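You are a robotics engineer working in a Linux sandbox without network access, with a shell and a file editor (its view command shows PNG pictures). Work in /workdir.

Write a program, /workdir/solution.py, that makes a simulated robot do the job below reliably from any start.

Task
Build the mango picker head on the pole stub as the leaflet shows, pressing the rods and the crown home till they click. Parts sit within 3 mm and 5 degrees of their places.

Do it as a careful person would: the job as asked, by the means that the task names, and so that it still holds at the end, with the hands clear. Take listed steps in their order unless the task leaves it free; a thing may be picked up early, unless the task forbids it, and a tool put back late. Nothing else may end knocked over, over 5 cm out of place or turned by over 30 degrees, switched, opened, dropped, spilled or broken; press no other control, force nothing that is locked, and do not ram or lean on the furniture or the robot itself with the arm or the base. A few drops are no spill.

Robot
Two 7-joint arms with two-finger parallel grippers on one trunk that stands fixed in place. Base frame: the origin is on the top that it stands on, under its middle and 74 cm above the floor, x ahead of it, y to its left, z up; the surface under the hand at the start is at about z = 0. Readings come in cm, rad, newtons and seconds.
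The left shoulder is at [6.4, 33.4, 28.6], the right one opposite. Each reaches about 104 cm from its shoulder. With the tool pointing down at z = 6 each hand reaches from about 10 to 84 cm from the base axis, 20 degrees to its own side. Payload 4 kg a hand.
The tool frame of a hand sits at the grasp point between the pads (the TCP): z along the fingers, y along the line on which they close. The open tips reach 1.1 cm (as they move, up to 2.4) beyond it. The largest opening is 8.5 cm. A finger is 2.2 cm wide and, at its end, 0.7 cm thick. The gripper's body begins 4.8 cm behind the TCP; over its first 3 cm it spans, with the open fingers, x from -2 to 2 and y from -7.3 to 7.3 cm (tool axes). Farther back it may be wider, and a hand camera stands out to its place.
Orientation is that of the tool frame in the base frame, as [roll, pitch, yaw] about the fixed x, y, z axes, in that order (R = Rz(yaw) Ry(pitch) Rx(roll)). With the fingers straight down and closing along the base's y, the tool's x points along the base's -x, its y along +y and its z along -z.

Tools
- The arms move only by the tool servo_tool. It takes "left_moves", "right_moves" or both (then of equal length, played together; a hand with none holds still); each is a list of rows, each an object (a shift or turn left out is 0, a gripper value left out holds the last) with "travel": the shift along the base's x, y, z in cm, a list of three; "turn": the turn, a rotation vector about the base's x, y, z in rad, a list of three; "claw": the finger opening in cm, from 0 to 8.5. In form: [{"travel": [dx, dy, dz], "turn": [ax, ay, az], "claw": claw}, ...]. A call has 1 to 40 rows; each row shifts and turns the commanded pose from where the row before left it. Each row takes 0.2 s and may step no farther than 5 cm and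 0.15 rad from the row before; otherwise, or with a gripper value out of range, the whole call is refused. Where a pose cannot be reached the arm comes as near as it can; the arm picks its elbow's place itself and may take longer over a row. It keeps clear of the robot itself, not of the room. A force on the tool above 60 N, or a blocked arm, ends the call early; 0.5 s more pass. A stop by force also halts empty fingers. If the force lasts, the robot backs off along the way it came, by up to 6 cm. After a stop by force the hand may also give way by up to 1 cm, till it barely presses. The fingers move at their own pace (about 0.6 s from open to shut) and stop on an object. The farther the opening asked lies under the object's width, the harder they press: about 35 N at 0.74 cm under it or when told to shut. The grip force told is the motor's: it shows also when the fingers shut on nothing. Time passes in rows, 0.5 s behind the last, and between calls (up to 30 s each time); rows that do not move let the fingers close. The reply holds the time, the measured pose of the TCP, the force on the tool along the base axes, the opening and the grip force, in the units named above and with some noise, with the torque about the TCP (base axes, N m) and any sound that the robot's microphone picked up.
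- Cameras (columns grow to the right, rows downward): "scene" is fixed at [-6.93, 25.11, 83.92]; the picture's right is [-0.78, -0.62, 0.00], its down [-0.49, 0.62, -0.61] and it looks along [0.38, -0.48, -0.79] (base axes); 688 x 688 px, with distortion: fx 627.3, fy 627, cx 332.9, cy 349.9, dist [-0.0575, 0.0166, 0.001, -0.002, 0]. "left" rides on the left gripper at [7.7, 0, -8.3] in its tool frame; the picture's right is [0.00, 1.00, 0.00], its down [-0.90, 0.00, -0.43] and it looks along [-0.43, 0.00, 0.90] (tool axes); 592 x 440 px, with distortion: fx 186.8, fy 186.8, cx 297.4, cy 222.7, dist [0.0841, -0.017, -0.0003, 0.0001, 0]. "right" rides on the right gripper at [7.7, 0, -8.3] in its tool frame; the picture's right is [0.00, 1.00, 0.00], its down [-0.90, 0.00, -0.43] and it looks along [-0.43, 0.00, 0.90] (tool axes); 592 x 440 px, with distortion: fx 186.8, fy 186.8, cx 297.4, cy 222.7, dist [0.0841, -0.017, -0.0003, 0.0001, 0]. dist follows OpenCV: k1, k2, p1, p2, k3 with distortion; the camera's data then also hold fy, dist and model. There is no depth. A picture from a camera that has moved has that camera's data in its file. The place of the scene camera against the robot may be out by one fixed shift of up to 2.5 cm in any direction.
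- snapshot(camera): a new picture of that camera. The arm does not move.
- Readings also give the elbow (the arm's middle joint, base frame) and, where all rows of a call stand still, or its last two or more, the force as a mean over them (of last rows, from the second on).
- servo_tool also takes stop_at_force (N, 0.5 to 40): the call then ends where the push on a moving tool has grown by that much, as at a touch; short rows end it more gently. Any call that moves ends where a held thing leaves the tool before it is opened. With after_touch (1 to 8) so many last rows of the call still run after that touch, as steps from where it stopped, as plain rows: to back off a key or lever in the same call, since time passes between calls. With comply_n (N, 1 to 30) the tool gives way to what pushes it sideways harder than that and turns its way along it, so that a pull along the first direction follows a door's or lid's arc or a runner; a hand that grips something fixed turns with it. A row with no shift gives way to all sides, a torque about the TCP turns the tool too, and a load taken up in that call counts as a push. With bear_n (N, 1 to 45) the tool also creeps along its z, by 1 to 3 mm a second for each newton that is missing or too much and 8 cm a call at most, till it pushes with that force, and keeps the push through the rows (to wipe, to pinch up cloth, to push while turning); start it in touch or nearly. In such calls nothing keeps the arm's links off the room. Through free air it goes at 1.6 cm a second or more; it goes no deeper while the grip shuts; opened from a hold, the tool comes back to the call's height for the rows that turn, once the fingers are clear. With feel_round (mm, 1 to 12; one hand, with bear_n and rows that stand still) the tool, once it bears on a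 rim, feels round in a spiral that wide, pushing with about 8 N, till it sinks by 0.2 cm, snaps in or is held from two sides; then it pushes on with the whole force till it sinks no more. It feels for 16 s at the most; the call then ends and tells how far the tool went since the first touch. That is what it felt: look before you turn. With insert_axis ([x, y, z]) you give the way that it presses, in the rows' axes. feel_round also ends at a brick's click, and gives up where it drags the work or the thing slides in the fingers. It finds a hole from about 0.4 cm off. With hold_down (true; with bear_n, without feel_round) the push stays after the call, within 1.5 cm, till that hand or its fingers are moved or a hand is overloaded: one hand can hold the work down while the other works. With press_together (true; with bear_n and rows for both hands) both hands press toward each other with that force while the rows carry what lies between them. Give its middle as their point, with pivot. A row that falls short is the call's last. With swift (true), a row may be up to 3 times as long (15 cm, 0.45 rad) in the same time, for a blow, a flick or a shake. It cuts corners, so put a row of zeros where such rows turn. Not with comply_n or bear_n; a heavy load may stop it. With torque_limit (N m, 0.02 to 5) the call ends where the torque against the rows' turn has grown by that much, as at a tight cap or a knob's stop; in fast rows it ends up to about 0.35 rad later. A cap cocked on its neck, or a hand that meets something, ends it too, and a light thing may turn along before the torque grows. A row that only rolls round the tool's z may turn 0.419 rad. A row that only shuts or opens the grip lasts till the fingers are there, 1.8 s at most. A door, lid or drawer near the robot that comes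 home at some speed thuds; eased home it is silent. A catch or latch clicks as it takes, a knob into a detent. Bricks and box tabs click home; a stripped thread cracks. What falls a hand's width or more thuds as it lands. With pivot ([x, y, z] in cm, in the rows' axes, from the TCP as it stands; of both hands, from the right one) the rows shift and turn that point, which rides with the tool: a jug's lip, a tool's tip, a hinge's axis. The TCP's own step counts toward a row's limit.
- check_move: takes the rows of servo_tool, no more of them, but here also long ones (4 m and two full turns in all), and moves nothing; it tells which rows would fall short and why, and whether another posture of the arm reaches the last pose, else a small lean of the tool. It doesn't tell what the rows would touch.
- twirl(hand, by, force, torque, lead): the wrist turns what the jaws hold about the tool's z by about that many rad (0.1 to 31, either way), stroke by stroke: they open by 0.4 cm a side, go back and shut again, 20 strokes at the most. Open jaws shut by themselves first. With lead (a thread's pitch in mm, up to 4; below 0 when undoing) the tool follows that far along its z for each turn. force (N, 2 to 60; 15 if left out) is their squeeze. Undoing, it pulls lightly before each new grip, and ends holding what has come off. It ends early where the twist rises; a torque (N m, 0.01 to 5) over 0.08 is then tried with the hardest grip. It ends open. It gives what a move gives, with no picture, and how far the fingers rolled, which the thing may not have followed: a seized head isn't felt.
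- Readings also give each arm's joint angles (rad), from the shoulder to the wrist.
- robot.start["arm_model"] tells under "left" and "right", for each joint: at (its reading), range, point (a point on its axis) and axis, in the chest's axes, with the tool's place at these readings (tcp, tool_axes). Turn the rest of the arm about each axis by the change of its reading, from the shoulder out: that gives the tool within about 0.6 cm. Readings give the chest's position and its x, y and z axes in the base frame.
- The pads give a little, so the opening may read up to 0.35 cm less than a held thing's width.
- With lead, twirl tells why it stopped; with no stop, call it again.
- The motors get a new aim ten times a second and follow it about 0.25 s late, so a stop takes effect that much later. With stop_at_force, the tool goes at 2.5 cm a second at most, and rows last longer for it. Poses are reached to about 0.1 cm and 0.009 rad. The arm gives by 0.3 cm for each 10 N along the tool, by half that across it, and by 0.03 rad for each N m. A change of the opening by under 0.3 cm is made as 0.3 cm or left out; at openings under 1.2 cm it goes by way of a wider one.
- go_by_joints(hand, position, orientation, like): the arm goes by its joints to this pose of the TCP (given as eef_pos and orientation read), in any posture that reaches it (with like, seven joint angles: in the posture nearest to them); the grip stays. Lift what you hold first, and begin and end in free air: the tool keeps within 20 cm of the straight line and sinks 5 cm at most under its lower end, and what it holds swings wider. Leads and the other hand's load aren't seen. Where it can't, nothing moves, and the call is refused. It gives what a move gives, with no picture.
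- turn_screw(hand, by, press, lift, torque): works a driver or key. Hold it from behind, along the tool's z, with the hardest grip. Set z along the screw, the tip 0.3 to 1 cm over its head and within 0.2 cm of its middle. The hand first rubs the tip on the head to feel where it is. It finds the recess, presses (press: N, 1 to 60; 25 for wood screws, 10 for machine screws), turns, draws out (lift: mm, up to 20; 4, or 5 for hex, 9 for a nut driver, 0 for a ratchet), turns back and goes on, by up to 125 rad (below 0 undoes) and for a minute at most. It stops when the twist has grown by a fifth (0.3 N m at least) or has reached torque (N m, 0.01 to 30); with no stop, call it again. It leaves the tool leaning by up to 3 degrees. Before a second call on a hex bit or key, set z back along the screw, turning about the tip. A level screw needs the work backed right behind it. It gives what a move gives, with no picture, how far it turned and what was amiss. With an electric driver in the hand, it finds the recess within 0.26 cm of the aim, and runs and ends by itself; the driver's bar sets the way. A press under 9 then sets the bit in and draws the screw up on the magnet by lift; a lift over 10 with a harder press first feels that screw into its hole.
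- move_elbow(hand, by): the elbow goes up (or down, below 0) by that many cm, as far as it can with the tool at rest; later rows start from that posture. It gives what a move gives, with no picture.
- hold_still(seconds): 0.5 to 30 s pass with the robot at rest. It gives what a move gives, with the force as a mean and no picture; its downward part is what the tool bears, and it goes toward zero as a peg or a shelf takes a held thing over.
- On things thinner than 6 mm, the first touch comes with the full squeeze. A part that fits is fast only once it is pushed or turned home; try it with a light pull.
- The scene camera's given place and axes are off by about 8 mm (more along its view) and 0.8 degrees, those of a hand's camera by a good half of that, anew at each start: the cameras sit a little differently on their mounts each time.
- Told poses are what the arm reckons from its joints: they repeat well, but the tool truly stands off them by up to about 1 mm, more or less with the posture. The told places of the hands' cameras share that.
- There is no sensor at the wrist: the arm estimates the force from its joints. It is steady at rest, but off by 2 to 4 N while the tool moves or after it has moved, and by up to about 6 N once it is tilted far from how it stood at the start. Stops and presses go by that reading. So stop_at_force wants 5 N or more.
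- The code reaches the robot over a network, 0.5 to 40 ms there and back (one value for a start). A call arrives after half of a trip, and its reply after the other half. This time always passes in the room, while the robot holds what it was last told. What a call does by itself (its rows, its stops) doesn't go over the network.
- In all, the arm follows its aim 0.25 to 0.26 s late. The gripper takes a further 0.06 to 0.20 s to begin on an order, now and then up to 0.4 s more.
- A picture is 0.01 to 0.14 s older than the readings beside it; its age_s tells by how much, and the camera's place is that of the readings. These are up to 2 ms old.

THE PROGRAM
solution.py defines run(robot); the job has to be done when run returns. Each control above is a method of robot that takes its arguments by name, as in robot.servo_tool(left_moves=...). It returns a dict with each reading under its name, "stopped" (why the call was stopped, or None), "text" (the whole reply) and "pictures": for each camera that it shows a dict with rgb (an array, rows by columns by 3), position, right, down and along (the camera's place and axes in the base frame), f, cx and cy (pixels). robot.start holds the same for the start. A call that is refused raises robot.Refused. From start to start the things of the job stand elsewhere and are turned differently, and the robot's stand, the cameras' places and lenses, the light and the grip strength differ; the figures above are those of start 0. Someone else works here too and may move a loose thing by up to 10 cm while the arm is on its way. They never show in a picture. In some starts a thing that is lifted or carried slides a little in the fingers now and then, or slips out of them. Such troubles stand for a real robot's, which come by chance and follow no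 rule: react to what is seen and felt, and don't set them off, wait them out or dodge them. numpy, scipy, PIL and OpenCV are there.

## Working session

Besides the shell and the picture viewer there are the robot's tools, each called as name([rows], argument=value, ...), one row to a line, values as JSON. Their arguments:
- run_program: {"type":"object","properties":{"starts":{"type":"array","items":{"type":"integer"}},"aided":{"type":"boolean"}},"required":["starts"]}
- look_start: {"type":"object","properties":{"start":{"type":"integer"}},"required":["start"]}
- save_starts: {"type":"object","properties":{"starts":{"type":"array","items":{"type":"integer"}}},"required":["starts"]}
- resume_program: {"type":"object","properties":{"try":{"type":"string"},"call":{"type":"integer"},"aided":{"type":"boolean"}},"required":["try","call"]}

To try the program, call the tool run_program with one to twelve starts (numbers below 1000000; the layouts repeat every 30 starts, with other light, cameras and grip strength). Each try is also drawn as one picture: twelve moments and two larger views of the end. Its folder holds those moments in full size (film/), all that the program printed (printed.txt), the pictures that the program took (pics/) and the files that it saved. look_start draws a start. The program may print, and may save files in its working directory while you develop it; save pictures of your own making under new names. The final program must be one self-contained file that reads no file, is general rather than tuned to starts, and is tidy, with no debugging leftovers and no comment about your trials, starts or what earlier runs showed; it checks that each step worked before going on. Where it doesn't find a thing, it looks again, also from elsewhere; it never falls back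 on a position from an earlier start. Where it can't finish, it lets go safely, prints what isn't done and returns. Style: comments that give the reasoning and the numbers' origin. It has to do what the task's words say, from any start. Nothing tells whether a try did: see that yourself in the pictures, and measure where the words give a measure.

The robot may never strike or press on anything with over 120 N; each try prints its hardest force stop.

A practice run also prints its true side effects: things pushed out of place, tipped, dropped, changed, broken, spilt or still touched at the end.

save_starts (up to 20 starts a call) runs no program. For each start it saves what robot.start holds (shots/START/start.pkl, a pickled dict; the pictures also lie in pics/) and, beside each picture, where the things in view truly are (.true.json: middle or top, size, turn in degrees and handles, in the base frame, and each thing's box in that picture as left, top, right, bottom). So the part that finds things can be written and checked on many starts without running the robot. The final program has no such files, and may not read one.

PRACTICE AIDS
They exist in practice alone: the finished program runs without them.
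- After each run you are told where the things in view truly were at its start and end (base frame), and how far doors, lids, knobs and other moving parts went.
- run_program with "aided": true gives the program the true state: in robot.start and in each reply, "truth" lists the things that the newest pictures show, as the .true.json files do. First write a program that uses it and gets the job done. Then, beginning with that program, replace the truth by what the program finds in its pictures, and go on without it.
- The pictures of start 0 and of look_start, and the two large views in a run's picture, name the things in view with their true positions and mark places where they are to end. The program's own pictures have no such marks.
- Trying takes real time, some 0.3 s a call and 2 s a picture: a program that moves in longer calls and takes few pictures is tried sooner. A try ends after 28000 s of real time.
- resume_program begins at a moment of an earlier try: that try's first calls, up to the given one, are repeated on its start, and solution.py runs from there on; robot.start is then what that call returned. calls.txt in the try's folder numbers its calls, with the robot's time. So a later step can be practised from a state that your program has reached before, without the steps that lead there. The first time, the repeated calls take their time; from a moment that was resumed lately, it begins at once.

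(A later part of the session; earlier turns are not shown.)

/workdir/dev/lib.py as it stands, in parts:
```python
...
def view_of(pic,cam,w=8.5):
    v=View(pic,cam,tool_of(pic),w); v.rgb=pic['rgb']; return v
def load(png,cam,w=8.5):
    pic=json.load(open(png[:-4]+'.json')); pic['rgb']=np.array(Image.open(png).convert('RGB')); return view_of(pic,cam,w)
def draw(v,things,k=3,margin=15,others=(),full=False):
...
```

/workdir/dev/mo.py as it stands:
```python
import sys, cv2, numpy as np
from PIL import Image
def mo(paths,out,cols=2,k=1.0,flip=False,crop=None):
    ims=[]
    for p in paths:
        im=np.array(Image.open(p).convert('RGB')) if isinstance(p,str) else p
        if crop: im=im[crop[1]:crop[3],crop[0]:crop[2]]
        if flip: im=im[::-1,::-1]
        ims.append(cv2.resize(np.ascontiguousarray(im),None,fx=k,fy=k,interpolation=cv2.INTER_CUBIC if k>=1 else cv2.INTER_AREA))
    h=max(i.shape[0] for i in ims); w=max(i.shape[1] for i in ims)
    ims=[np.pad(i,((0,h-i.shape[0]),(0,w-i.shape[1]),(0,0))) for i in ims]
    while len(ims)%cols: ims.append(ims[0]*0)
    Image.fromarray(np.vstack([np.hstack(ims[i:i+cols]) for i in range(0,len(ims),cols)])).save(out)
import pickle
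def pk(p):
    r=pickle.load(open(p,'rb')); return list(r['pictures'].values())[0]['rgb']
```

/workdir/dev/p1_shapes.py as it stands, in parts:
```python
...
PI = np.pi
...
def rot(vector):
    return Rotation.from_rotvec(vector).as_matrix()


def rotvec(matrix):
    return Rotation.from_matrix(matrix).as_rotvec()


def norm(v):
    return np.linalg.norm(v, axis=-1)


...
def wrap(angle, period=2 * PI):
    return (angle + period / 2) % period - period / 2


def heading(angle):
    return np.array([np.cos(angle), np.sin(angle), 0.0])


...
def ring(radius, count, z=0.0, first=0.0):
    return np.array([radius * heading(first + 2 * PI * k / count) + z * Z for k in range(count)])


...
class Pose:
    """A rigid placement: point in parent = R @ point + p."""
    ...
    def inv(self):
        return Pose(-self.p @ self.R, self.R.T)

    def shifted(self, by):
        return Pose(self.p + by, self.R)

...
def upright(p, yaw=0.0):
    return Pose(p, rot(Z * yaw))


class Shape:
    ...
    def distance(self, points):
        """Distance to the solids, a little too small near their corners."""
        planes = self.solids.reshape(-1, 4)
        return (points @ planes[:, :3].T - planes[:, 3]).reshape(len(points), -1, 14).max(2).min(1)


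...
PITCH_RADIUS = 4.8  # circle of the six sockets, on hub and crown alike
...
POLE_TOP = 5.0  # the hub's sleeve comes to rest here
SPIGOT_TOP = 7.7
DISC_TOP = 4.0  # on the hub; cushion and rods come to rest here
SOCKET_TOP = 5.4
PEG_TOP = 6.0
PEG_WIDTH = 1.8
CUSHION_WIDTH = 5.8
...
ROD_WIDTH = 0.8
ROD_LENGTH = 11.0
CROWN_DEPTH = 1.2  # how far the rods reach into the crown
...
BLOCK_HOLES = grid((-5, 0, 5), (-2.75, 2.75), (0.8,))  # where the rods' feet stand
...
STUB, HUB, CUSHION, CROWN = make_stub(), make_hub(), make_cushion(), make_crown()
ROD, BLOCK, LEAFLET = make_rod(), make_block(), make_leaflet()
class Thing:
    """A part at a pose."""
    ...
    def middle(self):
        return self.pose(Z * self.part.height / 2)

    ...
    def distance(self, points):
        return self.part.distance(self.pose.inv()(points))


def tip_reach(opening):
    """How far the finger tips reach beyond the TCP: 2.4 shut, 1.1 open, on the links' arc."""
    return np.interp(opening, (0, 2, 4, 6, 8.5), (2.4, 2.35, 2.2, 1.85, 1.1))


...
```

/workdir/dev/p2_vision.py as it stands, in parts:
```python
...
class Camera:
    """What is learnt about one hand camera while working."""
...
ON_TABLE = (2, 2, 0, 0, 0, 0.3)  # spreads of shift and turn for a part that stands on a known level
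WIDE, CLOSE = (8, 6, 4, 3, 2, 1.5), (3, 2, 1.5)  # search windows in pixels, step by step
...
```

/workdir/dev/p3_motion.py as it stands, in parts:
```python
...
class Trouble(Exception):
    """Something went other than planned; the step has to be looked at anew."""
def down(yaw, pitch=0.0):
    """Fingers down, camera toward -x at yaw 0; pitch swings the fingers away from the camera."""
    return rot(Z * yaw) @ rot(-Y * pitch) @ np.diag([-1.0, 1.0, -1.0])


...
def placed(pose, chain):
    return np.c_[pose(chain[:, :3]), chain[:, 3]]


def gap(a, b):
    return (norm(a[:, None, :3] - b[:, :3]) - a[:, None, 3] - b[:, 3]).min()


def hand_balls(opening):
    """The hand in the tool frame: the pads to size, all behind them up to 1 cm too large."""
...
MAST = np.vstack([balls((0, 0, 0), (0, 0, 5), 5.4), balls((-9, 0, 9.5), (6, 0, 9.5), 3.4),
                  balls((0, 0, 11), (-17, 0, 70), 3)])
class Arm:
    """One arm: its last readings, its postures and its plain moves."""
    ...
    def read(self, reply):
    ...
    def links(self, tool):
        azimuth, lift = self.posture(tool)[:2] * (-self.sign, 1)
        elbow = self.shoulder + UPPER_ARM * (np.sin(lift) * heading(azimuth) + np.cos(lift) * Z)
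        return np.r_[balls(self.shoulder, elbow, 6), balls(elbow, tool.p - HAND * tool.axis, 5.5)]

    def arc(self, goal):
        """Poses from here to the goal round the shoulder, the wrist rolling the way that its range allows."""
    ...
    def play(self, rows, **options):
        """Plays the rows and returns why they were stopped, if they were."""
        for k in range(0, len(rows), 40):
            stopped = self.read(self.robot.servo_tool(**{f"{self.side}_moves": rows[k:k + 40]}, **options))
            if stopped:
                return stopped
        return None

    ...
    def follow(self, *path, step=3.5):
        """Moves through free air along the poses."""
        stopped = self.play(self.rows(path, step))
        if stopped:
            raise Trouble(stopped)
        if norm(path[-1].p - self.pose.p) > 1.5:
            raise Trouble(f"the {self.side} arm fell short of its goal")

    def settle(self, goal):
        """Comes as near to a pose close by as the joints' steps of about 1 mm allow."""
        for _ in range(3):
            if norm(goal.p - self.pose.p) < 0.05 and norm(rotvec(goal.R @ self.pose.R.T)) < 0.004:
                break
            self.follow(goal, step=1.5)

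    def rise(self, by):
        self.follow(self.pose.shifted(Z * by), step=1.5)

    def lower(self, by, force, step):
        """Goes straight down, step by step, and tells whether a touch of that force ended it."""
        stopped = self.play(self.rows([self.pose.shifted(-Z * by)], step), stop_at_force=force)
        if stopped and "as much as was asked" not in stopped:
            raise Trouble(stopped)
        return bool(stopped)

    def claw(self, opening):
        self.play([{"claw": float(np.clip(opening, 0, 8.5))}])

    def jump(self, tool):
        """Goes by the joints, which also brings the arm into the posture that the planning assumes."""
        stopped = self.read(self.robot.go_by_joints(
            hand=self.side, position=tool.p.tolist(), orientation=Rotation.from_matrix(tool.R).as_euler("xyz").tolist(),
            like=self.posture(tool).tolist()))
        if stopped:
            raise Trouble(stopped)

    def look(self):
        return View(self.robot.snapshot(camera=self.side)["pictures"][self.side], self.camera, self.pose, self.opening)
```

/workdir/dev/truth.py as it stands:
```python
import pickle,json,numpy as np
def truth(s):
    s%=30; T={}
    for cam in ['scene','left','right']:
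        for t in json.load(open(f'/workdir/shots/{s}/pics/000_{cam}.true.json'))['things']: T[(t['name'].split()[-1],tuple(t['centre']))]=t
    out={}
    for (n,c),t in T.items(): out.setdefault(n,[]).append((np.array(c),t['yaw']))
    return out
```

```bash
cd /workdir && export OMP_NUM_THREADS=1 && cat > dev/t_rod.py <<'EOF'
exec(open('/workdir/dev/lib.py').read())
cam=Camera(); cam.mount=np.array([0.01,-.44,.46,-.005,.0005,-.001])
ims=[]
for i in range(6):
  for n in ('held','over'):
    r=pickle.load(open(f'runs/008_start0/rod{i}_{n}.pkl','rb')); v=view_of(r['pictures']['left'],cam,0.81)
    tool=Pose(*r['tool'])
    t=min([t for t in r['truth'] if t['name']=='basket rod'],key=lambda t:norm(np.array(t['centre'])-tool(Z*4.9)))
    th=Thing(ROD,upright(tool(Z*10.4)))
    pose,q=fit(th,[v],(0.15,0.05,0.3,0.004,0.03,0),WIDE,axes=tool.R,pivot=tool(Z*1))
    print(i,n,'foot in tool',tool.inv()(pose.p),'top',tool.inv()(pose(Z*11)),round(q,2),'true mid',tool.inv()(np.array(t['centre'])+[0,-.15,0]),t['tilt'],t['foot_top_z'])
    if i in(0,3,5): ims.append(draw(v,[Thing(ROD,pose)],k=6,margin=12))
mo(ims,'dev/a.png',cols=6)
EOF
python3 dev/t_rod.py
```

```text
0 held foot in tool [-0.086 -0.138 10.358] top [-0.024 -0.106 -0.642] 0.84 true mid [-0.11  -0.157  4.85 ] 0 [21.5, 32.5]
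0 over foot in tool [-0.012 -0.134 10.339] top [ 0.007 -0.062 -0.661] 0.77 true mid [-0.105 -0.168  4.869] 0 [10.9, 21.9]
1 held foot in tool [-0.049 -0.127 10.403] top [ 0.063 -0.035 -0.596] 0.7 true mid [ 0.015 -0.148  4.939] 0 [21.6, 32.6]
1 over foot in tool [-0.064 -0.114 10.496] top [-0.068 -0.128 -0.504] 0.8 true mid [-0.026 -0.162  4.881] 1 [10.9, 21.9]
2 held foot in tool [-0.141 -0.118 10.409] top [-0.012 -0.175 -0.59 ] 0.6 true mid [-0.07  -0.158  4.892] 0 [16.0, 27.0]
2 over foot in tool [-0.052 -0.122 10.334] top [ 0.014 -0.026 -0.665] 0.66 true mid [-0.12  -0.107  4.829] 0 [10.9, 22.0]
3 held foot in tool [ 0.037 -0.183 10.554] top [ 0.017 -0.088 -0.445] 0.75 true mid [ 0.12  -0.138  4.859] 0 [21.7, 32.7]
3 over foot in tool [ 0.106 -0.125 10.457] top [ 0.055 -0.167 -0.543] 0.71 true mid [ 0.18  -0.148  4.871] 0 [10.9, 21.9]
4 held foot in tool [ 0.007 -0.15  10.494] top [ 0.03  -0.069 -0.506] 0.78 true mid [ 0.071 -0.177  4.929] 0 [21.4, 32.5]
4 over foot in tool [ 0.113 -0.085 10.416] top [ 0.078 -0.097 -0.584] 0.77 true mid [ 0.044 -0.152  4.981] 1 [10.8, 21.8]
5 held foot in tool [-0.072 -0.117 10.348] top [-0.009 -0.103 -0.651] 0.88 true mid [-0.049 -0.183  4.82 ] 0 [14.7, 25.7]
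5 over foot in tool [ 0.004 -0.113 10.349] top [-0.02  -0.091 -0.651] 0.81 true mid [-0.016 -0.132  4.88 ] 0 [11.0, 22.1]
```

View /workdir/dev/a.png

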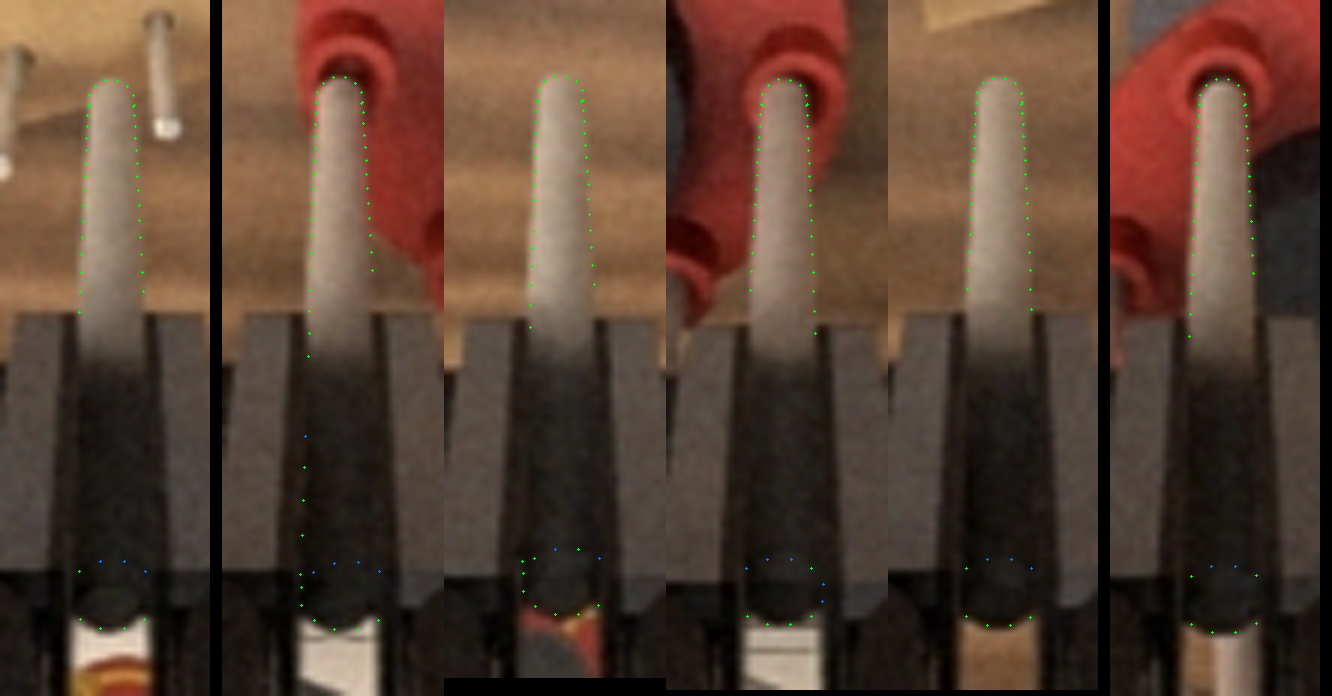

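```bash
cd /workdir && cat > dev/p4_task.py <<'EOF'


# -------------------------------------------------------------------- task

class Hold:
    """How a part is taken and set in.

    spot: the point of the part, 1 cm behind the finger tips, that the pads take.
    ajar, shut: openings asked before and in the grip. depth: how far it goes in
    from the first touch. slack: spreads of its shift and turn in the fingers, in tool axes.
    """

    def __init__(self, spot, width, ajar, shut, depth, slack):
        self.spot, self.width, self.ajar, self.shut = np.array(spot, float), width, ajar, shut
        self.depth, self.slack = depth, slack


HOLDS = {
    HUB: Hold((0, 0, 5.55), PEG_WIDTH, 3.4, 0, SPIGOT_TOP - POLE_TOP, (0.3, 0.15, 0.3, 0.01, 0.08, 0.05)),
    # The foam gives about 18 N for each cm that it is squeezed.
    CUSHION: Hold((0, 0, 2.3), CUSHION_WIDTH, 7.6, 4.7, PEG_TOP - DISC_TOP, (0.3, 0.15, 0.3, 0.01, 0.05, 0)),
    ROD: Hold((0, 0, 9.0), ROD_WIDTH, 2.4, 0, SOCKET_TOP - DISC_TOP, (0.15, 0.15, 0.3, 0.004, 0.03, 0)),
    # The ring is wider than the jaws, so one finger is taken, with the camera over the crown's middle.
    CROWN: Hold((4.7, 0, 3.3), 0.75, 2.4, 0, CROWN_DEPTH, (0.3, 0.15, 0.3, 0.02, 0.08, 0.03)),
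}
CLICK_FORCE = 36  # push fits take up to 30 N, and the reading may be 4 N off
GIVE = 0.03  # cm that the arm gives for each N along the tool
SURE = 0.35  # share of a near thing's outline that must lie on edges
LOOKOUTS = [(36, -16, PI / 2), (36, 4, PI / 2), (36, 16, -PI / 2), (48, -12, 0), (48, 12, 0),
            (34, -30, PI), (34, 30, PI)]  # x, y and yaw of the hand, 40 cm up


def turns(part):
    """The turns of a part about its axis that leave it as it is; every 15 degrees for a round one."""
    return [upright((0, 0, 0), yaw) for yaw in np.arange(0, 2 * PI - 1e-6, part.period or PI / 12)]


def grips(part, pitch):
    """The tool's poses, in the part's frame, for taking it."""
    hold = HOLDS[part]
    R = down(0, pitch)
    grip = Pose(hold.spot - R[:, 2] * (tip_reach(hold.width) - 1), R)
    return [turn @ grip for turn in turns(CROWN if part is CROWN else ROD)]


class Job:
    def __init__(self, robot):
        self.arms = [Arm(robot, "right"), Arm(robot, "left")]
        self.arm = None  # the arm at work; the other is parked
        self.known = {}  # the one stub, leaflet, hub, cushion, crown and block, as last seen
        self.stock = list(BLOCK_HOLES)  # the block's holes that still hold a rod
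        self.rods = []  # the rods in the hub
        self.held = None  # the thing in the fingers, with its pose in the tool frame
        self.stubs = {}  # the stub's pose as each arm reckons it; they differ by a mm or two

    # -- what stands where

    def stock_rods(self):
        block = self.known.get(BLOCK)
        return [Thing(ROD, block.pose @ Pose(hole)) for hole in self.stock] if block else []

    def things(self, but=None):
        things = [*self.known.values(), *self.rods, *self.stock_rods()]
        return [thing for thing in things if but is None or thing.part is not but.part
                or norm(thing.pose.p - but.pose.p) > 2]

    def blockers(self, view, but):
        return self.things(but) + ([Thing(self.held.part, view.tool @ self.held.pose)] if self.held else [])

    def note(self, part, pose):
        """Keeps a new pose, turned as like the last as the part's symmetry allows."""
        if part in self.known:
            change = wrap(pose.yaw - self.known[part].pose.yaw)
            pose = pose @ upright((0, 0, 0), (wrap(change, part.period) if part.period else 0) - change)
        self.known[part] = Thing(part, pose)

    # -- moving

    def park_pose(self, arm):
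        return Pose((55, 27 * arm.sign, 75), rot(-Y * 1.05) @ down(PI))

    def room(self, arm, tool, opening, things, held=None):
        """The least gap to the robot itself, and the gaps to the table and the things."""
        hand = placed(tool, hand_balls(opening))
        if held:
            hand = np.r_[hand, placed(tool @ held.pose, held.part.balls)]
        body = np.r_[hand, arm.links(tool)]
        other = self.arms[1 - self.arms.index(arm)]
        parked = self.park_pose(other)
        own = min(gap(hand, arm.column),
                  gap(body, np.r_[MAST, other.column, other.links(parked), placed(parked, hand_balls(8.5))]))
        heights = [body[:, 2]] + [thing.distance(body[:, :3]) for thing in things]
        return own, (np.array(heights) - body[:, 3]).min(1)

    def effort(self, arm, tool, opening, things, rise=0.0):
        """How awkward a pose is, also when raised: 0 is easy, infinite is out of reach or too tight."""
        strain = max(arm.strain(tool), arm.strain(tool.shifted(Z * rise)))
        if strain >= 1:
            return np.inf
        own, gaps = self.room(arm, tool, opening, things)
        if own < 0 or gaps.min() < 0.1:
            return np.inf
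        return 4 * strain ** 2 + 2 * np.exp(-own / 2) + 3 * np.exp(-gaps / 0.7).sum()

    def easiest(self, arm, tools, opening, things, rise=0.0):
        """The effort and the index of the easiest of the tool's poses, with a little weight on turning."""
        efforts = [self.effort(arm, tool, opening, things, rise) + 0.1 * norm(rotvec(tool.R @ arm.pose.R.T))
                   for tool in tools]
        return min(efforts), int(np.argmin(efforts))

    def use(self, arm):
        """Parks the arm at work, high up, and brings this one down over the table."""
        if arm is not self.arm:
            if self.arm:
                self.travel(self.ready_pose(self.arm))
                self.arm.jump(self.park_pose(self.arm))
            self.arm = arm
            arm.jump(self.ready_pose(arm))

    def ready_pose(self, arm):
        return Pose((36, 16 * arm.sign, 40), down(-arm.sign * PI / 2))

    def travel(self, goal):
        """Up, over and down to the goal, 2 cm clear of everything; a load is carried no higher than that needs."""
        arm, things = self.arm, self.things()
        stations = arm.arc(goal)
        floor = min(arm.pose.p[2], goal.p[2])
        if not self.held:
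            floor = max(floor, 17)  # an empty hand passes over any loose part, wherever that has been put

        def lowest(pose):
            for z in np.arange(floor, 46, 1.5):
                own, gaps = self.room(arm, pose.shifted(Z * (z - pose.p[2])), arm.opening, things, self.held)
                if own > 0 and gaps.min() > 2:
                    return z
            raise Trouble("there is no free way for the arm")

        need = np.array([arm.pose.p[2], *map(lowest, stations), goal.p[2]])
        need[1:-1] = np.maximum(need[1:-1], np.maximum(np.r_[0, need[1:-2]], np.r_[need[2:-1], 0]))
        heights = np.minimum(np.maximum.accumulate(need), np.maximum.accumulate(need[::-1])[::-1])[1:-1]
        path = [pose.shifted(Z * (z - pose.p[2])) for pose, z in zip(stations, heights)]
        arm.follow(*path, goal, step=2.6 if self.held else 4)
        arm.settle(goal)

    # -- finding

    def survey(self):
        """Finds everything from above, and calibrates each hand camera on the stub."""
        for arm in self.arms:
            arm.rise(max(38 - arm.pose.p[2], 0.1))
        for arm in self.arms:
            arm.jump(self.park_pose(arm))
        views = []
        for arm in self.arms:
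            self.use(arm)
            views.append(arm.look())
            if not self.known:
                self.travel(Pose((36, 4, 40), down(PI / 2)))
                views.append(arm.look())
                for part in (STUB, LEAFLET):
                    self.search(part, views, required=part is STUB)
            self.calibrate(arm)
        for part in (BLOCK, HUB, CROWN, CUSHION):
            self.search(part, views)

    def search(self, part, views=(), required=True):
        """Looks for a part all over the table: in the views given, then from one lookout after another."""
        self.known.pop(part, None)
        views, lookouts = list(views), list(LOOKOUTS)
        while True:
            pose = find(part, views, (45, 0), 50, self.things()) if views else None
            if pose:
                return self.note(part, pose)
            if not required:
                return None
            if not lookouts:
                raise Trouble(f"the {part.name} is nowhere to be seen")
            x, y, yaw = lookouts.pop(0)
            tool = Pose((x, y, 40), down(yaw))
            self.use(min(self.arms, key=lambda arm: arm.strain(tool) - 0.5 * (arm is self.arm)))
            self.travel(tool)
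            views.append(self.arm.look())

    def calibrate(self, arm):
        """Views of the stub from four sides and two heights give the camera's mount to about 0.5 mm."""
        stub, views, sightings = self.known[STUB].pose, [], []
        x, y, _ = stub.p - arm.shoulder
        for roll, height, pitch in ((-2.1, 25, 0), (-0.7, 16, 0.25), (0.7, 23, 0.25), (2.1, 16, 0)):
            yaws = np.arctan2(y, x) + PI - arm.sign * roll + np.array([0, -0.3, 0.3])
            tools = [Pose(stub.p + (3 + 8 * pitch) * heading(yaw) + height * Z, down(yaw, pitch)) for yaw in yaws]
            effort, best = self.easiest(arm, tools, arm.opening, self.things())
            if effort == np.inf:
                continue
            self.travel(tools[best])
            view, others = arm.look(), self.things(self.known[STUB])
            pose, quality = fit(Thing(STUB, stub), [view], (1, 1, 0.6, 0.01, 0.01, 0.05), (11, *WIDE), others)
            if quality < 0.5:
                pose = find(STUB, [view], stub.p, 4, others, spread=(1, 1, 0.6, 0.01, 0.01, 0.2))
            if pose:
                views.append(view)
                sightings.append(pose)
                stub, quality = calibrate(arm.camera, views, sightings, others)
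        if len(views) < 3 or quality < SURE:
            raise Trouble(f"the {arm.side} camera could not be calibrated on the stub")
        self.stubs[arm] = stub
        self.note(STUB, stub)

    def track(self, part, view):
        """Measures a loose part near where it was last seen; someone may have moved it by 10 cm."""
        thing = self.known[part]
        others = self.things(thing) if part is not BLOCK else [t for t in self.things(thing) if t.part is not ROD]
        pose, quality = fit(thing, [view], ON_TABLE, WIDE, self.things(thing))
        if quality < 0.5:
            pose = find(part, [view], thing.pose.p, 13, others)
        if pose is None:
            self.search(part)
            return False
        self.note(part, pose)
        return True

    def loose(self, part, view=None):
        """The next part to be taken, measured anew if there is a view. None if that needs another look."""
        if view and not self.track(BLOCK if part is ROD else part, view):
            return None
        if part is not ROD:
            return self.known[part]
        rod = self.stock_rods()[0]
        if view:
            # The holes leave a rod room to lean by 3 degrees.
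            pose, quality = fit(rod, [view], (0.05, 0.05, 0, 0.02, 0.02, 0), WIDE[2:], self.things(rod), pivot=rod.pose.p)
            rod = Thing(ROD, pose)
        return rod

    # -- taking and setting in

    def choose(self, thing, seat):
        """The arm and the grip with which both ends of the move are easiest."""
        part, hold, options = thing.part, HOLDS[thing.part], []
        around = self.things(thing)
        for pitch in (0, -0.2, 0.2, -0.35, 0.35):  # a lean of the hand reaches farther out or farther in
            for arm in self.arms:
                choices = grips(part, pitch)
                effort, best = self.easiest(arm, [thing.pose @ grip for grip in choices], hold.ajar, around, 7)
                if effort < np.inf:
                    ends = [seat @ turn @ choices[best] for turn in turns(part)]
                    effort += self.easiest(arm, ends, hold.width + 1, around, hold.depth + 2)[0]
                    options.append((effort + 5 * abs(pitch) + (arm is not self.arm), arm, choices[best]))
            if options and min(option[0] for option in options) < 4:
                break
        effort, arm, grip = min(options, key=lambda option: option[0], default=(np.inf, None, None))
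        if effort == np.inf:
            raise Trouble(f"the {part.name} cannot be reached")
        return arm, grip

    def take(self, part, seat):
        """Picks the part up once two looks in a row have shown it at the same place."""
        hold, planned, last = HOLDS[part], None, None
        thing = self.loose(part)
        over = Z * (part.height - hold.spot[2] + 3.5)  # the tips 2.5 cm above its top
        for _ in range(10):
            if planned is None or norm(thing.pose.p - planned) > 1.5:
                arm, grip = self.choose(thing, seat)
                planned, last = thing.pose.p, None
                self.use(arm)
                arm.claw(hold.ajar)
                self.travel((upright(thing.pose.p, thing.pose.yaw) @ grip).shifted(over))
            thing = self.loose(part, arm.look())
            if thing is None:
                thing, planned = self.loose(part), None
                continue
            spot = thing.pose(grip.p)
            if last is not None and norm(spot - last) < 0.2:
                break
            last = spot
            if norm(thing.pose.p - planned) <= 1.5:
                arm.settle(Pose(spot + over, rot(Z * thing.pose.yaw) @ grip.R))
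        else:
            raise Trouble(f"the {part.name} does not keep still")
        tool = Pose(spot, rot(Z * thing.pose.yaw) @ grip.R)
        arm.settle(tool.shifted(over))
        if arm.lower(over[2], force=8, step=0.3):
            raise Trouble(f"the fingers met something on the way down to the {part.name}")
        arm.settle(tool)
        arm.claw(hold.shut)
        if not hold.width - 0.45 - 0.6 * (part is CUSHION) < arm.opening < hold.width + 0.3:
            raise Trouble(f"the fingers did not close on the {part.name}")
        self.held = Thing(part, arm.pose.inv() @ thing.pose)
        if part is ROD:
            self.stock.pop(0)
        else:
            del self.known[part]
        arm.rise(4.5 if part is ROD else 2)

    def measure_held(self, view):
        part, hold = self.held.part, HOLDS[self.held.part]
        thing = Thing(part, view.tool @ self.held.pose)
        pose, quality = fit(thing, [view], hold.slack, WIDE, axes=view.tool.R, pivot=view.tool(Z))
        if quality < SURE:
            raise Trouble(f"the {part.name} is not in the fingers as it was taken")
        self.held.pose = view.tool.inv() @ pose

    def measure_hub(self, view):
        """The hub on the stub, in this arm's own reckoning; the hex leaves it 1.5 degrees of play."""
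        hub = self.known[HUB]
        pose, quality = fit(hub, [view], (0.2, 0.2, 0.03, 0, 0, 0.03), WIDE[2:], self.blockers(view, hub))
        if quality < SURE:
            raise Trouble("the hub is not where it was put")
        hub.pose = pose

    def seat(self, part, place):
        """The pose where a part is to end; place is that pose on the hub, or on the stub for the hub."""
        return (self.stubs[self.arm] if part is HUB else self.known[HUB].pose) @ place

    def set_in(self, place):
        """Brings the held part over its place, lines it up by eye and lowers it in."""
        arm, part = self.arm, self.held.part
        hold = HOLDS[part]

        def tool(turn, above):
            return (self.seat(part, place) @ turn @ self.held.pose.inv()).shifted(Z * above)

        effort, best = self.easiest(arm, [tool(turn, 0) for turn in turns(part)], hold.width + 1, self.things(),
                                    hold.depth + 2)
        if effort == np.inf:
            raise Trouble(f"the {part.name}'s place cannot be reached")
        turn = turns(part)[best]
        self.travel(tool(turn, hold.depth + 2))
        for attempt in range(4):
            for _ in range(4):
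                view = arm.look()
                self.measure_held(view)
                if part is not HUB:
                    self.measure_hub(view)
                aim = tool(turn, hold.depth + 0.5)
                close = norm((aim.p - arm.pose.p)[:2]) < 0.2 and norm(rotvec(aim.R @ arm.pose.R.T)) < 0.02
                if not close:
                    arm.settle(tool(turn, hold.depth + 1.2))
                    continue
                arm.settle(aim)
                break
            arm.lower(hold.depth + 0.3, force=9, step=0.1)
            short = (arm.pose @ self.held.pose).p[2] - self.seat(part, place).p[2]
            if short > hold.depth - 0.5:
                arm.play([{"travel": [0, 0, 0]}], bear_n=12, feel_round=3, insert_axis=[0, 0, -1])
                short = (arm.pose @ self.held.pose).p[2] - self.seat(part, place).p[2]
            if short < hold.depth - 0.5:
                return short
            arm.rise(1.5)
        raise Trouble(f"the {part.name} does not go into its place")

    def press(self, way, force):
        """Pushes down by up to way cm and force N, no farther than to a click, and eases off. True if it clicked."""
        arm = self.arm
        clicks, bottom = arm.clicks, arm.pose.p[2] - way
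        for _ in range(int((way + GIVE * force) / 0.2)):
            if arm.clicks > clicks or arm.force[2] > force - 3 or arm.pose.p[2] < bottom:
                break
            arm.play([{"travel": [0, 0, -0.1]}] * 2)
        for _ in range(3):
            if arm.force[2] > 5:
                arm.play([{"travel": [0, 0, GIVE * arm.force[2]]}])
        return arm.clicks > clicks

    def let_go(self):
        """Opens the fingers, lifts them clear and returns the thing as it was left."""
        arm, part = self.arm, self.held.part
        hold, thing = HOLDS[part], Thing(part, arm.pose @ self.held.pose)
        arm.claw(hold.width + 1.2)
        self.held = None
        arm.rise(part.height - hold.spot[2] + 3.5)
        return thing

    def fit_part(self, part, place):
        self.take(part, self.seat(part, place))
        short = self.set_in(place)
        clicked = self.press(max(short, 0) + 0.5, 12 if part in (HUB, CROWN) else CLICK_FORCE if part is ROD else 20)
        thing = self.let_go()
        thing.pose = upright(self.seat(part, place).p, thing.pose.yaw)
        if part is HUB:
            thing.pose = self.seat(part, place)
        if part is ROD:
            self.rods.append(thing)
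        else:
            self.known[part] = thing
        if part is CROWN:
            clicked = self.press_crown()
        if part is ROD and not clicked:
            clicked = self.press_rod(thing)
        print(part.name, "set in; clicked:", clicked)

    def press_rod(self, rod):
        arm = self.arm
        arm.claw(0)
        tool = Pose(rod.pose(Z * (ROD_LENGTH + tip_reach(0) + 0.6)), down(Pose(R=arm.pose.R @ down(0)).yaw))
        self.travel(tool)
        clicked = self.press(1.2, CLICK_FORCE)
        arm.rise(2)
        return clicked

    def press_crown(self):
        """The open finger tips, 8.5 cm apart, bear on the ring on both sides, between the crown's fingers."""
        arm, crown = self.arm, self.known[CROWN]
        arm.claw(8.5)
        tools = [crown.pose @ turn @ Pose(Z * (1.8 + tip_reach(8.5) + 0.7), down(0)) for turn in turns(CROWN)]
        effort, best = self.easiest(arm, tools, 8.5, self.things(crown))
        self.travel(tools[best].shifted(Z * 5))
        if arm.lower(5, force=8, step=0.3):
            raise Trouble("the fingers met something on the way down to the crown's ring")
        arm.settle(tools[best])
        clicked = self.press(1.3, CLICK_FORCE)
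        arm.rise(7)
        return clicked

    def build(self):
        self.survey()
        self.fit_part(HUB, Pose(Z * POLE_TOP))
        self.fit_part(CUSHION, Pose(Z * DISC_TOP))
        for socket in ring(PITCH_RADIUS, 6, DISC_TOP):
            self.fit_part(ROD, Pose(socket))
        self.fit_part(CROWN, Pose(Z * (DISC_TOP + ROD_LENGTH - CROWN_DEPTH)))
        self.travel(self.ready_pose(self.arm))


def run(robot):
    job = Job(robot)
    try:
        job.build()
    except Trouble as trouble:
        print("Not done:", trouble)
EOF
cat > dev/p9_log.py <<'EOF'


# ---- development logging only
import functools, sys, time
_S = {"truth": None, "t": 0, "n": 0, "pic": 0}
def _f(a, n=2): return np.round(np.asarray(a, float), n).tolist()
def _pose(p): return f"{_f(p.p)} yaw {np.degrees(p.yaw):.1f} lean {np.degrees(p.lean):.1f}" if p is not None else "None"
_NAMES = {"hub": "picker hub", "cushion": "fruit cushion", "crown": "finger crown", "rod": "basket rod", "rod block": "rod block", "leaflet": "leaflet"}
def _true(part, pose):
    c = pose(Z * part.height / 2)
    ts = [t for t in _S["truth"] or [] if t["name"] == _NAMES.get(part.name)]
    if not ts: return ""
    t = min(ts, key=lambda t: norm(np.array(t["centre"]) - c))
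    return f" | err {_f(c - t['centre'])} dyaw {wrap(np.degrees(pose.yaw) - t['yaw'], np.degrees(part.period) or 1e-9):.1f} tilt {t['tilt']} z {t['foot_top_z']}"
class _Spy:
    def __init__(s, robot): s.r = robot; s.start = robot.start; s.Refused = robot.Refused
    def __getattr__(s, name):
        def call(**k):
            r = getattr(s.r, name)(**k); _S["n"] += 1
            if "truth" in r: _S["truth"] = r["truth"]
            if name == "snapshot":
                _S["pic"] += 1; return r
            side = k.get("hand") or ("left" if "left_moves" in k else "right")
            if f"{side}_eef_pos" in r:
                rows = k.get(f"{side}_moves", [])
                opts = {a: b for a, b in k.items() if a in ("stop_at_force", "bear_n", "feel_round")}
                if rows and "claw" in rows[-1]: opts["claw"] = rows[-1]["claw"]
                ex = {a: b for a, b in r.items() if not a.startswith(("left_", "right_", "chest", "stopped in")) and a not in ("text", "pictures", "truth", "t", "stopped")}
                q = r[f"{side}_joint angles"]
                print(f"   #{_S['n']} t{r['t']:.0f} {side[0]} {name[:5]} {len(rows)} {opts or ''} p{r[side + '_eef_pos']} F{r[side + '_contact_force']} w{r[side + '_grip_width']}/{r[side + '_finger_force']} q3 {q[2]:.2f} q7 {q[6]:.2f} {ex or ''} {('STOP ' + r['stopped'][:110]) if r['stopped'] else ''}")
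            return r
        return call
_fit, _find, _look, _cal = fit, find, Arm.look, calibrate
_depth = [0]
def fit(thing, views, *a, **k):
    pose, q = _fit(thing, views, *a, **k)
    if not _depth[0]: print(f"  fit {thing.part.name} q{q:.2f} {_pose(pose)} moved {_f(pose.p - thing.pose.p)}{_true(thing.part, pose)}")
    return pose, q
def find(part, views, *a, **k):
    _depth[0] += 1
    try: pose = _find(part, views, *a, **k)
    finally: _depth[0] -= 1
    print(f"  find {part.name} in {len(views)}: {_pose(pose)}{_true(part, pose) if pose else ''}")
    return pose
def calibrate(camera, *a):
    pose, q = _cal(camera, *a); print(f"  cal q{q:.2f} {_pose(pose)} mount {_f(camera.mount[:3])} {_f(camera.mount[3:] * 1000, 1)}"); return pose, q
def _logged_look(self):
    v = _look(self); print(f"  PIC {_S['pic']} #{_S['n']} {self.side} w {self.opening} mount {_f(self.camera.mount, 4)} tool {_f(self.pose.p)} {_f(rotvec(self.pose.R), 4)}"); return v
Arm.look = _logged_look
def _wrap(name):
    f = getattr(Job, name)
    @functools.wraps(f)
    def g(self, *a, **k):
        print(f"> {name} {' '.join(getattr(x, 'name', None) or getattr(getattr(x, 'part', None), 'name', '') for x in a)} #{_S['n']}")
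        try: r = f(self, *a, **k)
        except Trouble as e:
            if not getattr(e, "told", 0): print(f"!! TROUBLE in {name}: {e}"); e.told = 1
            raise
        if name == "choose": print("  chose", r[0].side, "pitch", round(float(np.arccos(-r[1].R[2, 2])), 2))
        elif r is not None and not isinstance(r, Thing): print(f"< {name} {r}")
        return r
    setattr(Job, name, g)
for _n in vars(Job).copy():
    if _n in ("survey", "search", "calibrate", "choose", "take", "set_in", "press", "let_go") or _n.startswith(("press_", "check", "recover", "fit_")): _wrap(_n)
_run = run
def run(robot):
    import io, contextlib, traceback
    buf = io.StringIO(); t0 = time.process_time()
    with contextlib.redirect_stdout(buf):
        try: _run(_Spy(robot))
        except BaseException: print("!! CRASH", traceback.format_exc())
    open("log.txt", "w").write(buf.getvalue())
    for line in buf.getvalue().splitlines():
        if line.startswith("!!") or not line.startswith((" ", ">", "<")): print(line[:200])
    print(f"calls {_S['n']} pics {_S['pic']} cpu {time.process_time() - t0:.0f}")
EOF
cat > dev/mk.sh <<'EOF'
#!/bin/bash
# mk.sh [final]
cd /workdir/dev
if [ "$1" = final ]; then cat p1_shapes.py p2_vision.py p3_motion.py p4_task.py > ../solution.py
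else cat p1_shapes.py p2_vision.py p3_motion.py p4_task.py p9_log.py > ../solution.py; fi
python3 -c "exec(open('/workdir/solution.py').read())" && wc -l ../solution.py
EOF
chmod +x dev/mk.sh; dev/mk.sh
export OMP_NUM_THREADS=1; cat > dev/t_plan.py <<'EOF'
exec(open('/workdir/dev/lib.py').read())
class Fake:
    pass
STUBS={}
for s in range(30):
    rb=Fake(); rb.start=pickle.load(open(f'shots/{s}/start.pkl','rb')); job=Job(rb); T=truth(s)
    for n,part in (('hub',HUB),('cushion',CUSHION),('crown',CROWN),('block',BLOCK),('leaflet',LEAFLET)):
        if n in T: job.known[part]=Thing(part,upright(T[n][0][0]*(1,1,0),np.radians(T[n][0][1])))
    stub=upright((55,0,0),0) if s==24 else upright((31,-5,0),PI/2)
    job.arm=job.arms[1]; out=[]; t=time.time()
    for part,z in ((HUB,5),(CUSHION,9),(ROD,9),(CROWN,18.8)):
        for th in (job.stock_rods() if part is ROD else [job.known[part]]):
            try:
                arm,g=job.choose(th,stub.shifted(Z*z)); job.arm=arm
                out.append(f"{part.name[:2]}:{arm.side[0]}{np.arccos(-g.R[2,2]):.1f}/{job.effort(arm,th.pose@g,HOLDS[part].ajar,job.things(th),7):.1f}")
            except Trouble as e: out.append(f'{part.name}:XXX')
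        job.known.pop(part,None)
    print(s,' '.join(out),round(time.time()-t,1))
EOF
python3 dev/t_plan.py
```

```text
1262 ../solution.py
0 hu:l0.0/0.0 cu:r0.0/0.5 ro:l0.0/0.9 ro:l0.0/0.9 ro:l0.0/1.3 ro:l0.0/1.3 ro:l0.0/1.9 ro:l0.0/2.2 cr:l0.0/0.2 1.4
1 hu:l0.0/0.1 cu:l0.0/0.2 ro:l0.0/1.0 ro:l0.0/0.8 ro:l0.0/1.3 ro:l0.0/1.2 ro:l0.0/0.9 ro:l0.0/1.0 cr:l0.0/1.0 1.9
2 hu:l0.0/0.1 cu:l0.0/0.3 ro:l0.0/1.0 ro:l0.0/0.8 ro:l0.0/1.4 ro:l0.0/1.6 ro:r0.0/2.0 ro:r0.0/0.8 cr:r0.0/0.1 1.7
3 hu:l0.0/0.0 cu:l0.0/0.2 ro:l0.0/1.9 ro:l0.0/1.2 ro:l0.0/1.4 ro:l0.0/1.3 ro:l0.0/1.1 ro:l0.0/0.8 cr:r0.0/0.5 1.8
4 hu:r0.0/0.1 cu:r0.0/0.2 ro:r0.0/0.8 ro:r0.0/1.0 ro:r0.0/1.5 ro:r0.0/1.3 ro:l0.0/0.9 ro:l0.0/1.0 cr:l0.0/0.1 1.7
5 hu:l0.0/0.0 cu:l0.0/0.2 ro:l0.0/1.0 ro:l0.0/0.8 ro:l0.0/1.2 ro:l0.0/1.3 ro:l0.0/1.1 ro:r0.0/0.8 cr:r0.0/0.2 1.8
6 hu:l0.0/0.0 cu:l0.0/0.2 ro:l0.0/1.0 ro:l0.0/0.8 ro:l0.0/1.2 ro:l0.0/1.2 ro:l0.0/0.8 ro:l0.0/1.0 cr:l0.0/0.1 2.0
7 hu:l0.0/0.2 cu:l0.0/0.8 ro:l0.0/1.0 ro:l0.0/0.8 ro:l0.0/1.2 ro:l0.0/1.2 ro:l0.0/0.8 ro:l0.0/1.0 cr:r0.0/0.1 2.2
8 hu:r0.0/0.1 cu:rnan/0.9 ro:r0.0/0.8 ro:r0.0/1.0 ro:r0.0/1.3 ro:r0.0/1.2 ro:r0.0/1.5 ro:r0.0/0.9 cr:r0.0/0.1 2.1
9 hu:l0.0/0.2 cu:l0.0/0.3 ro:l0.0/1.0 ro:l0.0/1.2 ro:l0.0/1.3 ro:l0.0/2.8 ro:l0.0/1.7 ro:l0.2/2.0 cr:l0.0/0.1 1.8
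10 hu:r0.0/0.0 cu:r0.0/0.4 ro:l0.0/0.8 ro:l0.0/0.8 ro:l0.0/1.3 ro:l0.0/1.3 ro:l0.0/1.0 ro:l0.0/0.8 cr:l0.0/0.6 1.6
11 hu:l0.0/0.0 cu:l0.0/0.2 ro:l0.0/1.4 ro:l0.0/1.5 ro:l0.2/1.6 ro:l0.2/1.4 ro:l0.4/1.7 ro:r0.2/0.7 cr:r0.0/0.1 2.1
12 hu:l0.0/0.1 cu:r0.0/0.3 ro:r0.0/1.0 ro:r0.0/1.0 ro:l0.0/1.3 ro:l0.0/1.2 ro:l0.0/0.9 ro:l0.0/1.0 cr:l0.0/0.1 1.6
13 hu:r0.0/0.2 cu:r0.0/0.2 ro:l0.0/0.8 ro:l0.0/0.8 ro:l0.0/1.3 ro:l0.0/1.3 ro:l0.0/1.1 ro:l0.0/0.8 cr:r0.0/0.1 1.3
14 hu:l0.0/0.0 cu:l0.0/1.0 ro:l0.0/1.0 ro:l0.0/1.0 ro:l0.0/2.3 ro:r0.0/1.7 ro:r0.0/3.7 ro:r0.0/1.2 cr:r0.0/0.1 1.6
15 hu:l0.0/1.5 cu:l0.0/0.2 ro:l0.0/1.0 ro:l0.0/0.9 ro:l0.0/1.4 ro:r0.0/1.2 ro:r0.0/0.8 ro:r0.0/0.8 cr:r0.0/0.6 1.6
16 hu:lnan/0.1 cu:l0.0/0.2 ro:l0.0/1.0 ro:l0.0/0.8 ro:l0.0/1.3 ro:l0.0/1.3 ro:l0.0/2.3 ro:r0.0/0.8 cr:r0.0/0.2 1.7
17 hu:l0.0/0.9 cu:l0.0/1.0 ro:l0.0/1.0 ro:l0.0/0.8 ro:l0.0/1.3 ro:l0.0/1.2 ro:l0.0/1.0 ro:l0.0/0.8 cr:l0.0/0.1 1.7
18 hu:lnan/0.2 cu:l0.0/0.2 ro:l0.0/3.4 ro:r0.0/0.9 ro:r0.0/3.6 ro:r0.0/1.5 ro:r0.0/3.4 ro:r0.0/1.1 cr:r0.0/0.1 1.2
19 hu:r0.0/0.1 cu:r0.0/0.2 ro:r0.0/0.9 ro:r0.0/1.0 ro:r0.0/2.2 ro:r0.0/1.3 ro:l0.0/0.9 ro:l0.0/1.0 cr:l0.0/0.8 1.6
20 hu:r0.0/0.2 cu:r0.0/0.5 ro:r0.0/0.9 ro:r0.0/0.8 ro:r0.0/1.2 ro:r0.0/1.2 ro:r0.0/0.8 ro:r0.0/0.8 cr:r0.0/0.1 1.7
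21 hu:l0.0/0.0 cu:l0.0/0.2 ro:r0.0/0.8 ro:r0.0/1.0 ro:r0.0/1.2 ro:r0.0/1.2 ro:r0.0/0.8 ro:r0.0/0.8 cr:r0.0/0.1 1.2
22 hu:l0.0/0.0 cu:l0.0/0.2 ro:l0.0/1.0 ro:l0.0/0.8 ro:l0.0/1.2 ro:l0.0/1.3 ro:l0.0/1.1 ro:r0.0/1.0 cr:r0.0/0.1 1.7
23 hu:l0.0/0.5 cu:l0.0/0.5 cr:r0.0/0.2 0.3
24 hu:l0.0/0.0 cu:l0.0/0.2 ro:l0.0/0.8 ro:l0.0/1.2 ro:l0.0/1.4 ro:l0.0/1.3 ro:l0.0/1.0 ro:l0.0/0.8 cr:r0.2/1.0 1.5
25 hu:lnan/0.1 cu:l0.0/0.2 ro:l0.0/2.0 ro:r0.0/0.8 ro:r0.0/1.3 ro:r0.0/1.2 ro:r0.0/0.9 ro:r0.0/0.8 cr:r0.0/0.1 1.1
26 hu:l0.0/1.0 cu:l0.0/0.2 ro:l0.0/1.3 ro:l0.0/1.4 ro:r0.0/1.2 ro:r0.0/1.2 ro:r0.0/0.9 ro:r0.0/0.8 cr:r0.0/0.1 1.3
27 hu:l0.0/0.0 cu:l0.0/0.2 ro:l0.0/0.9 ro:l0.0/0.9 ro:l0.0/1.6 ro:l0.0/1.3 ro:l0.0/1.8 ro:l0.0/1.4 cr:r0.0/0.2 1.2
28 hu:l0.0/0.2 cu:lnan/0.2 ro:l0.0/2.2 ro:r0.0/2.4 ro:l0.2/1.4 ro:r0.2/1.6 ro:r0.4/1.7 ro:r0.0/3.3 cr:r0.0/0.1 1.9
29 hu:rnan/0.2 cu:r0.0/0.2 ro:l0.0/0.9 ro:l0.0/0.9 ro:l0.0/1.5 ro:l0.0/1.3 ro:l0.0/2.1 ro:l0.0/2.8 cr:l0.0/0.5 1.1/workdir/dev/t_plan.py:15: RuntimeWarning: invalid value encountered in arccos
  out.append(f"{part.name[:2]}:{arm.side[0]}{np.arccos(-g.R[2,2]):.1f}/{job.effort(arm,th.pose@g,HOLDS[part].ajar,job.things(th),7):.1f}")
```

run_program(starts=[0], aided=true)

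```text
start 0: the program ran to its end; ended at 529 s after 416 calls; force stops 0; side effects: none; picture: runs/011_start0/film.png
truly, at the start (base frame, cm): picker hub middle [48.5, -9.4, 3.0], turned 73.0 degrees; fruit cushion middle [15.4, 9.8, 1.6], turned 128.0 degrees; basket rod middle [22.0, -22.6, 6.3], turned -76.0 degrees; basket rod middle [23.3, -27.4, 6.3], turned -76.0 degrees; basket rod middle [24.5, -32.3, 6.3], turned -76.0 degrees; basket rod middle [27.4, -21.2, 6.3], turned -76.0 degrees; basket rod middle [28.6, -26.0, 6.3], turned -76.0 degrees; basket rod middle [29.9, -30.9, 6.3], turned -76.0 degrees; finger crown middle [20.3, -3.8, 3.5], turned 27.0 degrees; leaflet middle [68.0, -7.1, 13.3], turned -90.0 degrees; rod block middle [26.0, -26.7, 1.7], turned -76.0 degrees
truly, at the end (base frame, cm): picker hub middle [34.0, -5.0, 8.0], turned 90.0 degrees; fruit cushion middle [33.9, -5.0, 10.6], turned 160.0 degrees; basket rod middle [38.1, -2.6, 14.5], turned -120.0 degrees; basket rod middle [33.9, -9.8, 14.5], turned -31.0 degrees; basket rod middle [29.8, -2.6, 14.5], turned -151.0 degrees; basket rod middle [38.1, -7.4, 14.5], turned -45.0 degrees; basket rod middle [29.8, -7.4, 14.5], turned -46.0 degrees; basket rod middle [34.0, -0.2, 14.5], turned -75.0 degrees; finger crown middle [34.0, -5.0, 22.3], turned 30.0 degrees
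hub set in; clicked: False
cushion set in; clicked: False
rod set in; clicked: True
rod set in; clicked: True
rod set in; clicked: True
rod set in; clicked: True
rod set in; clicked: True
rod set in; clicked: True
crown set in; clicked: True
calls 416 pics 43 cpu 11
```

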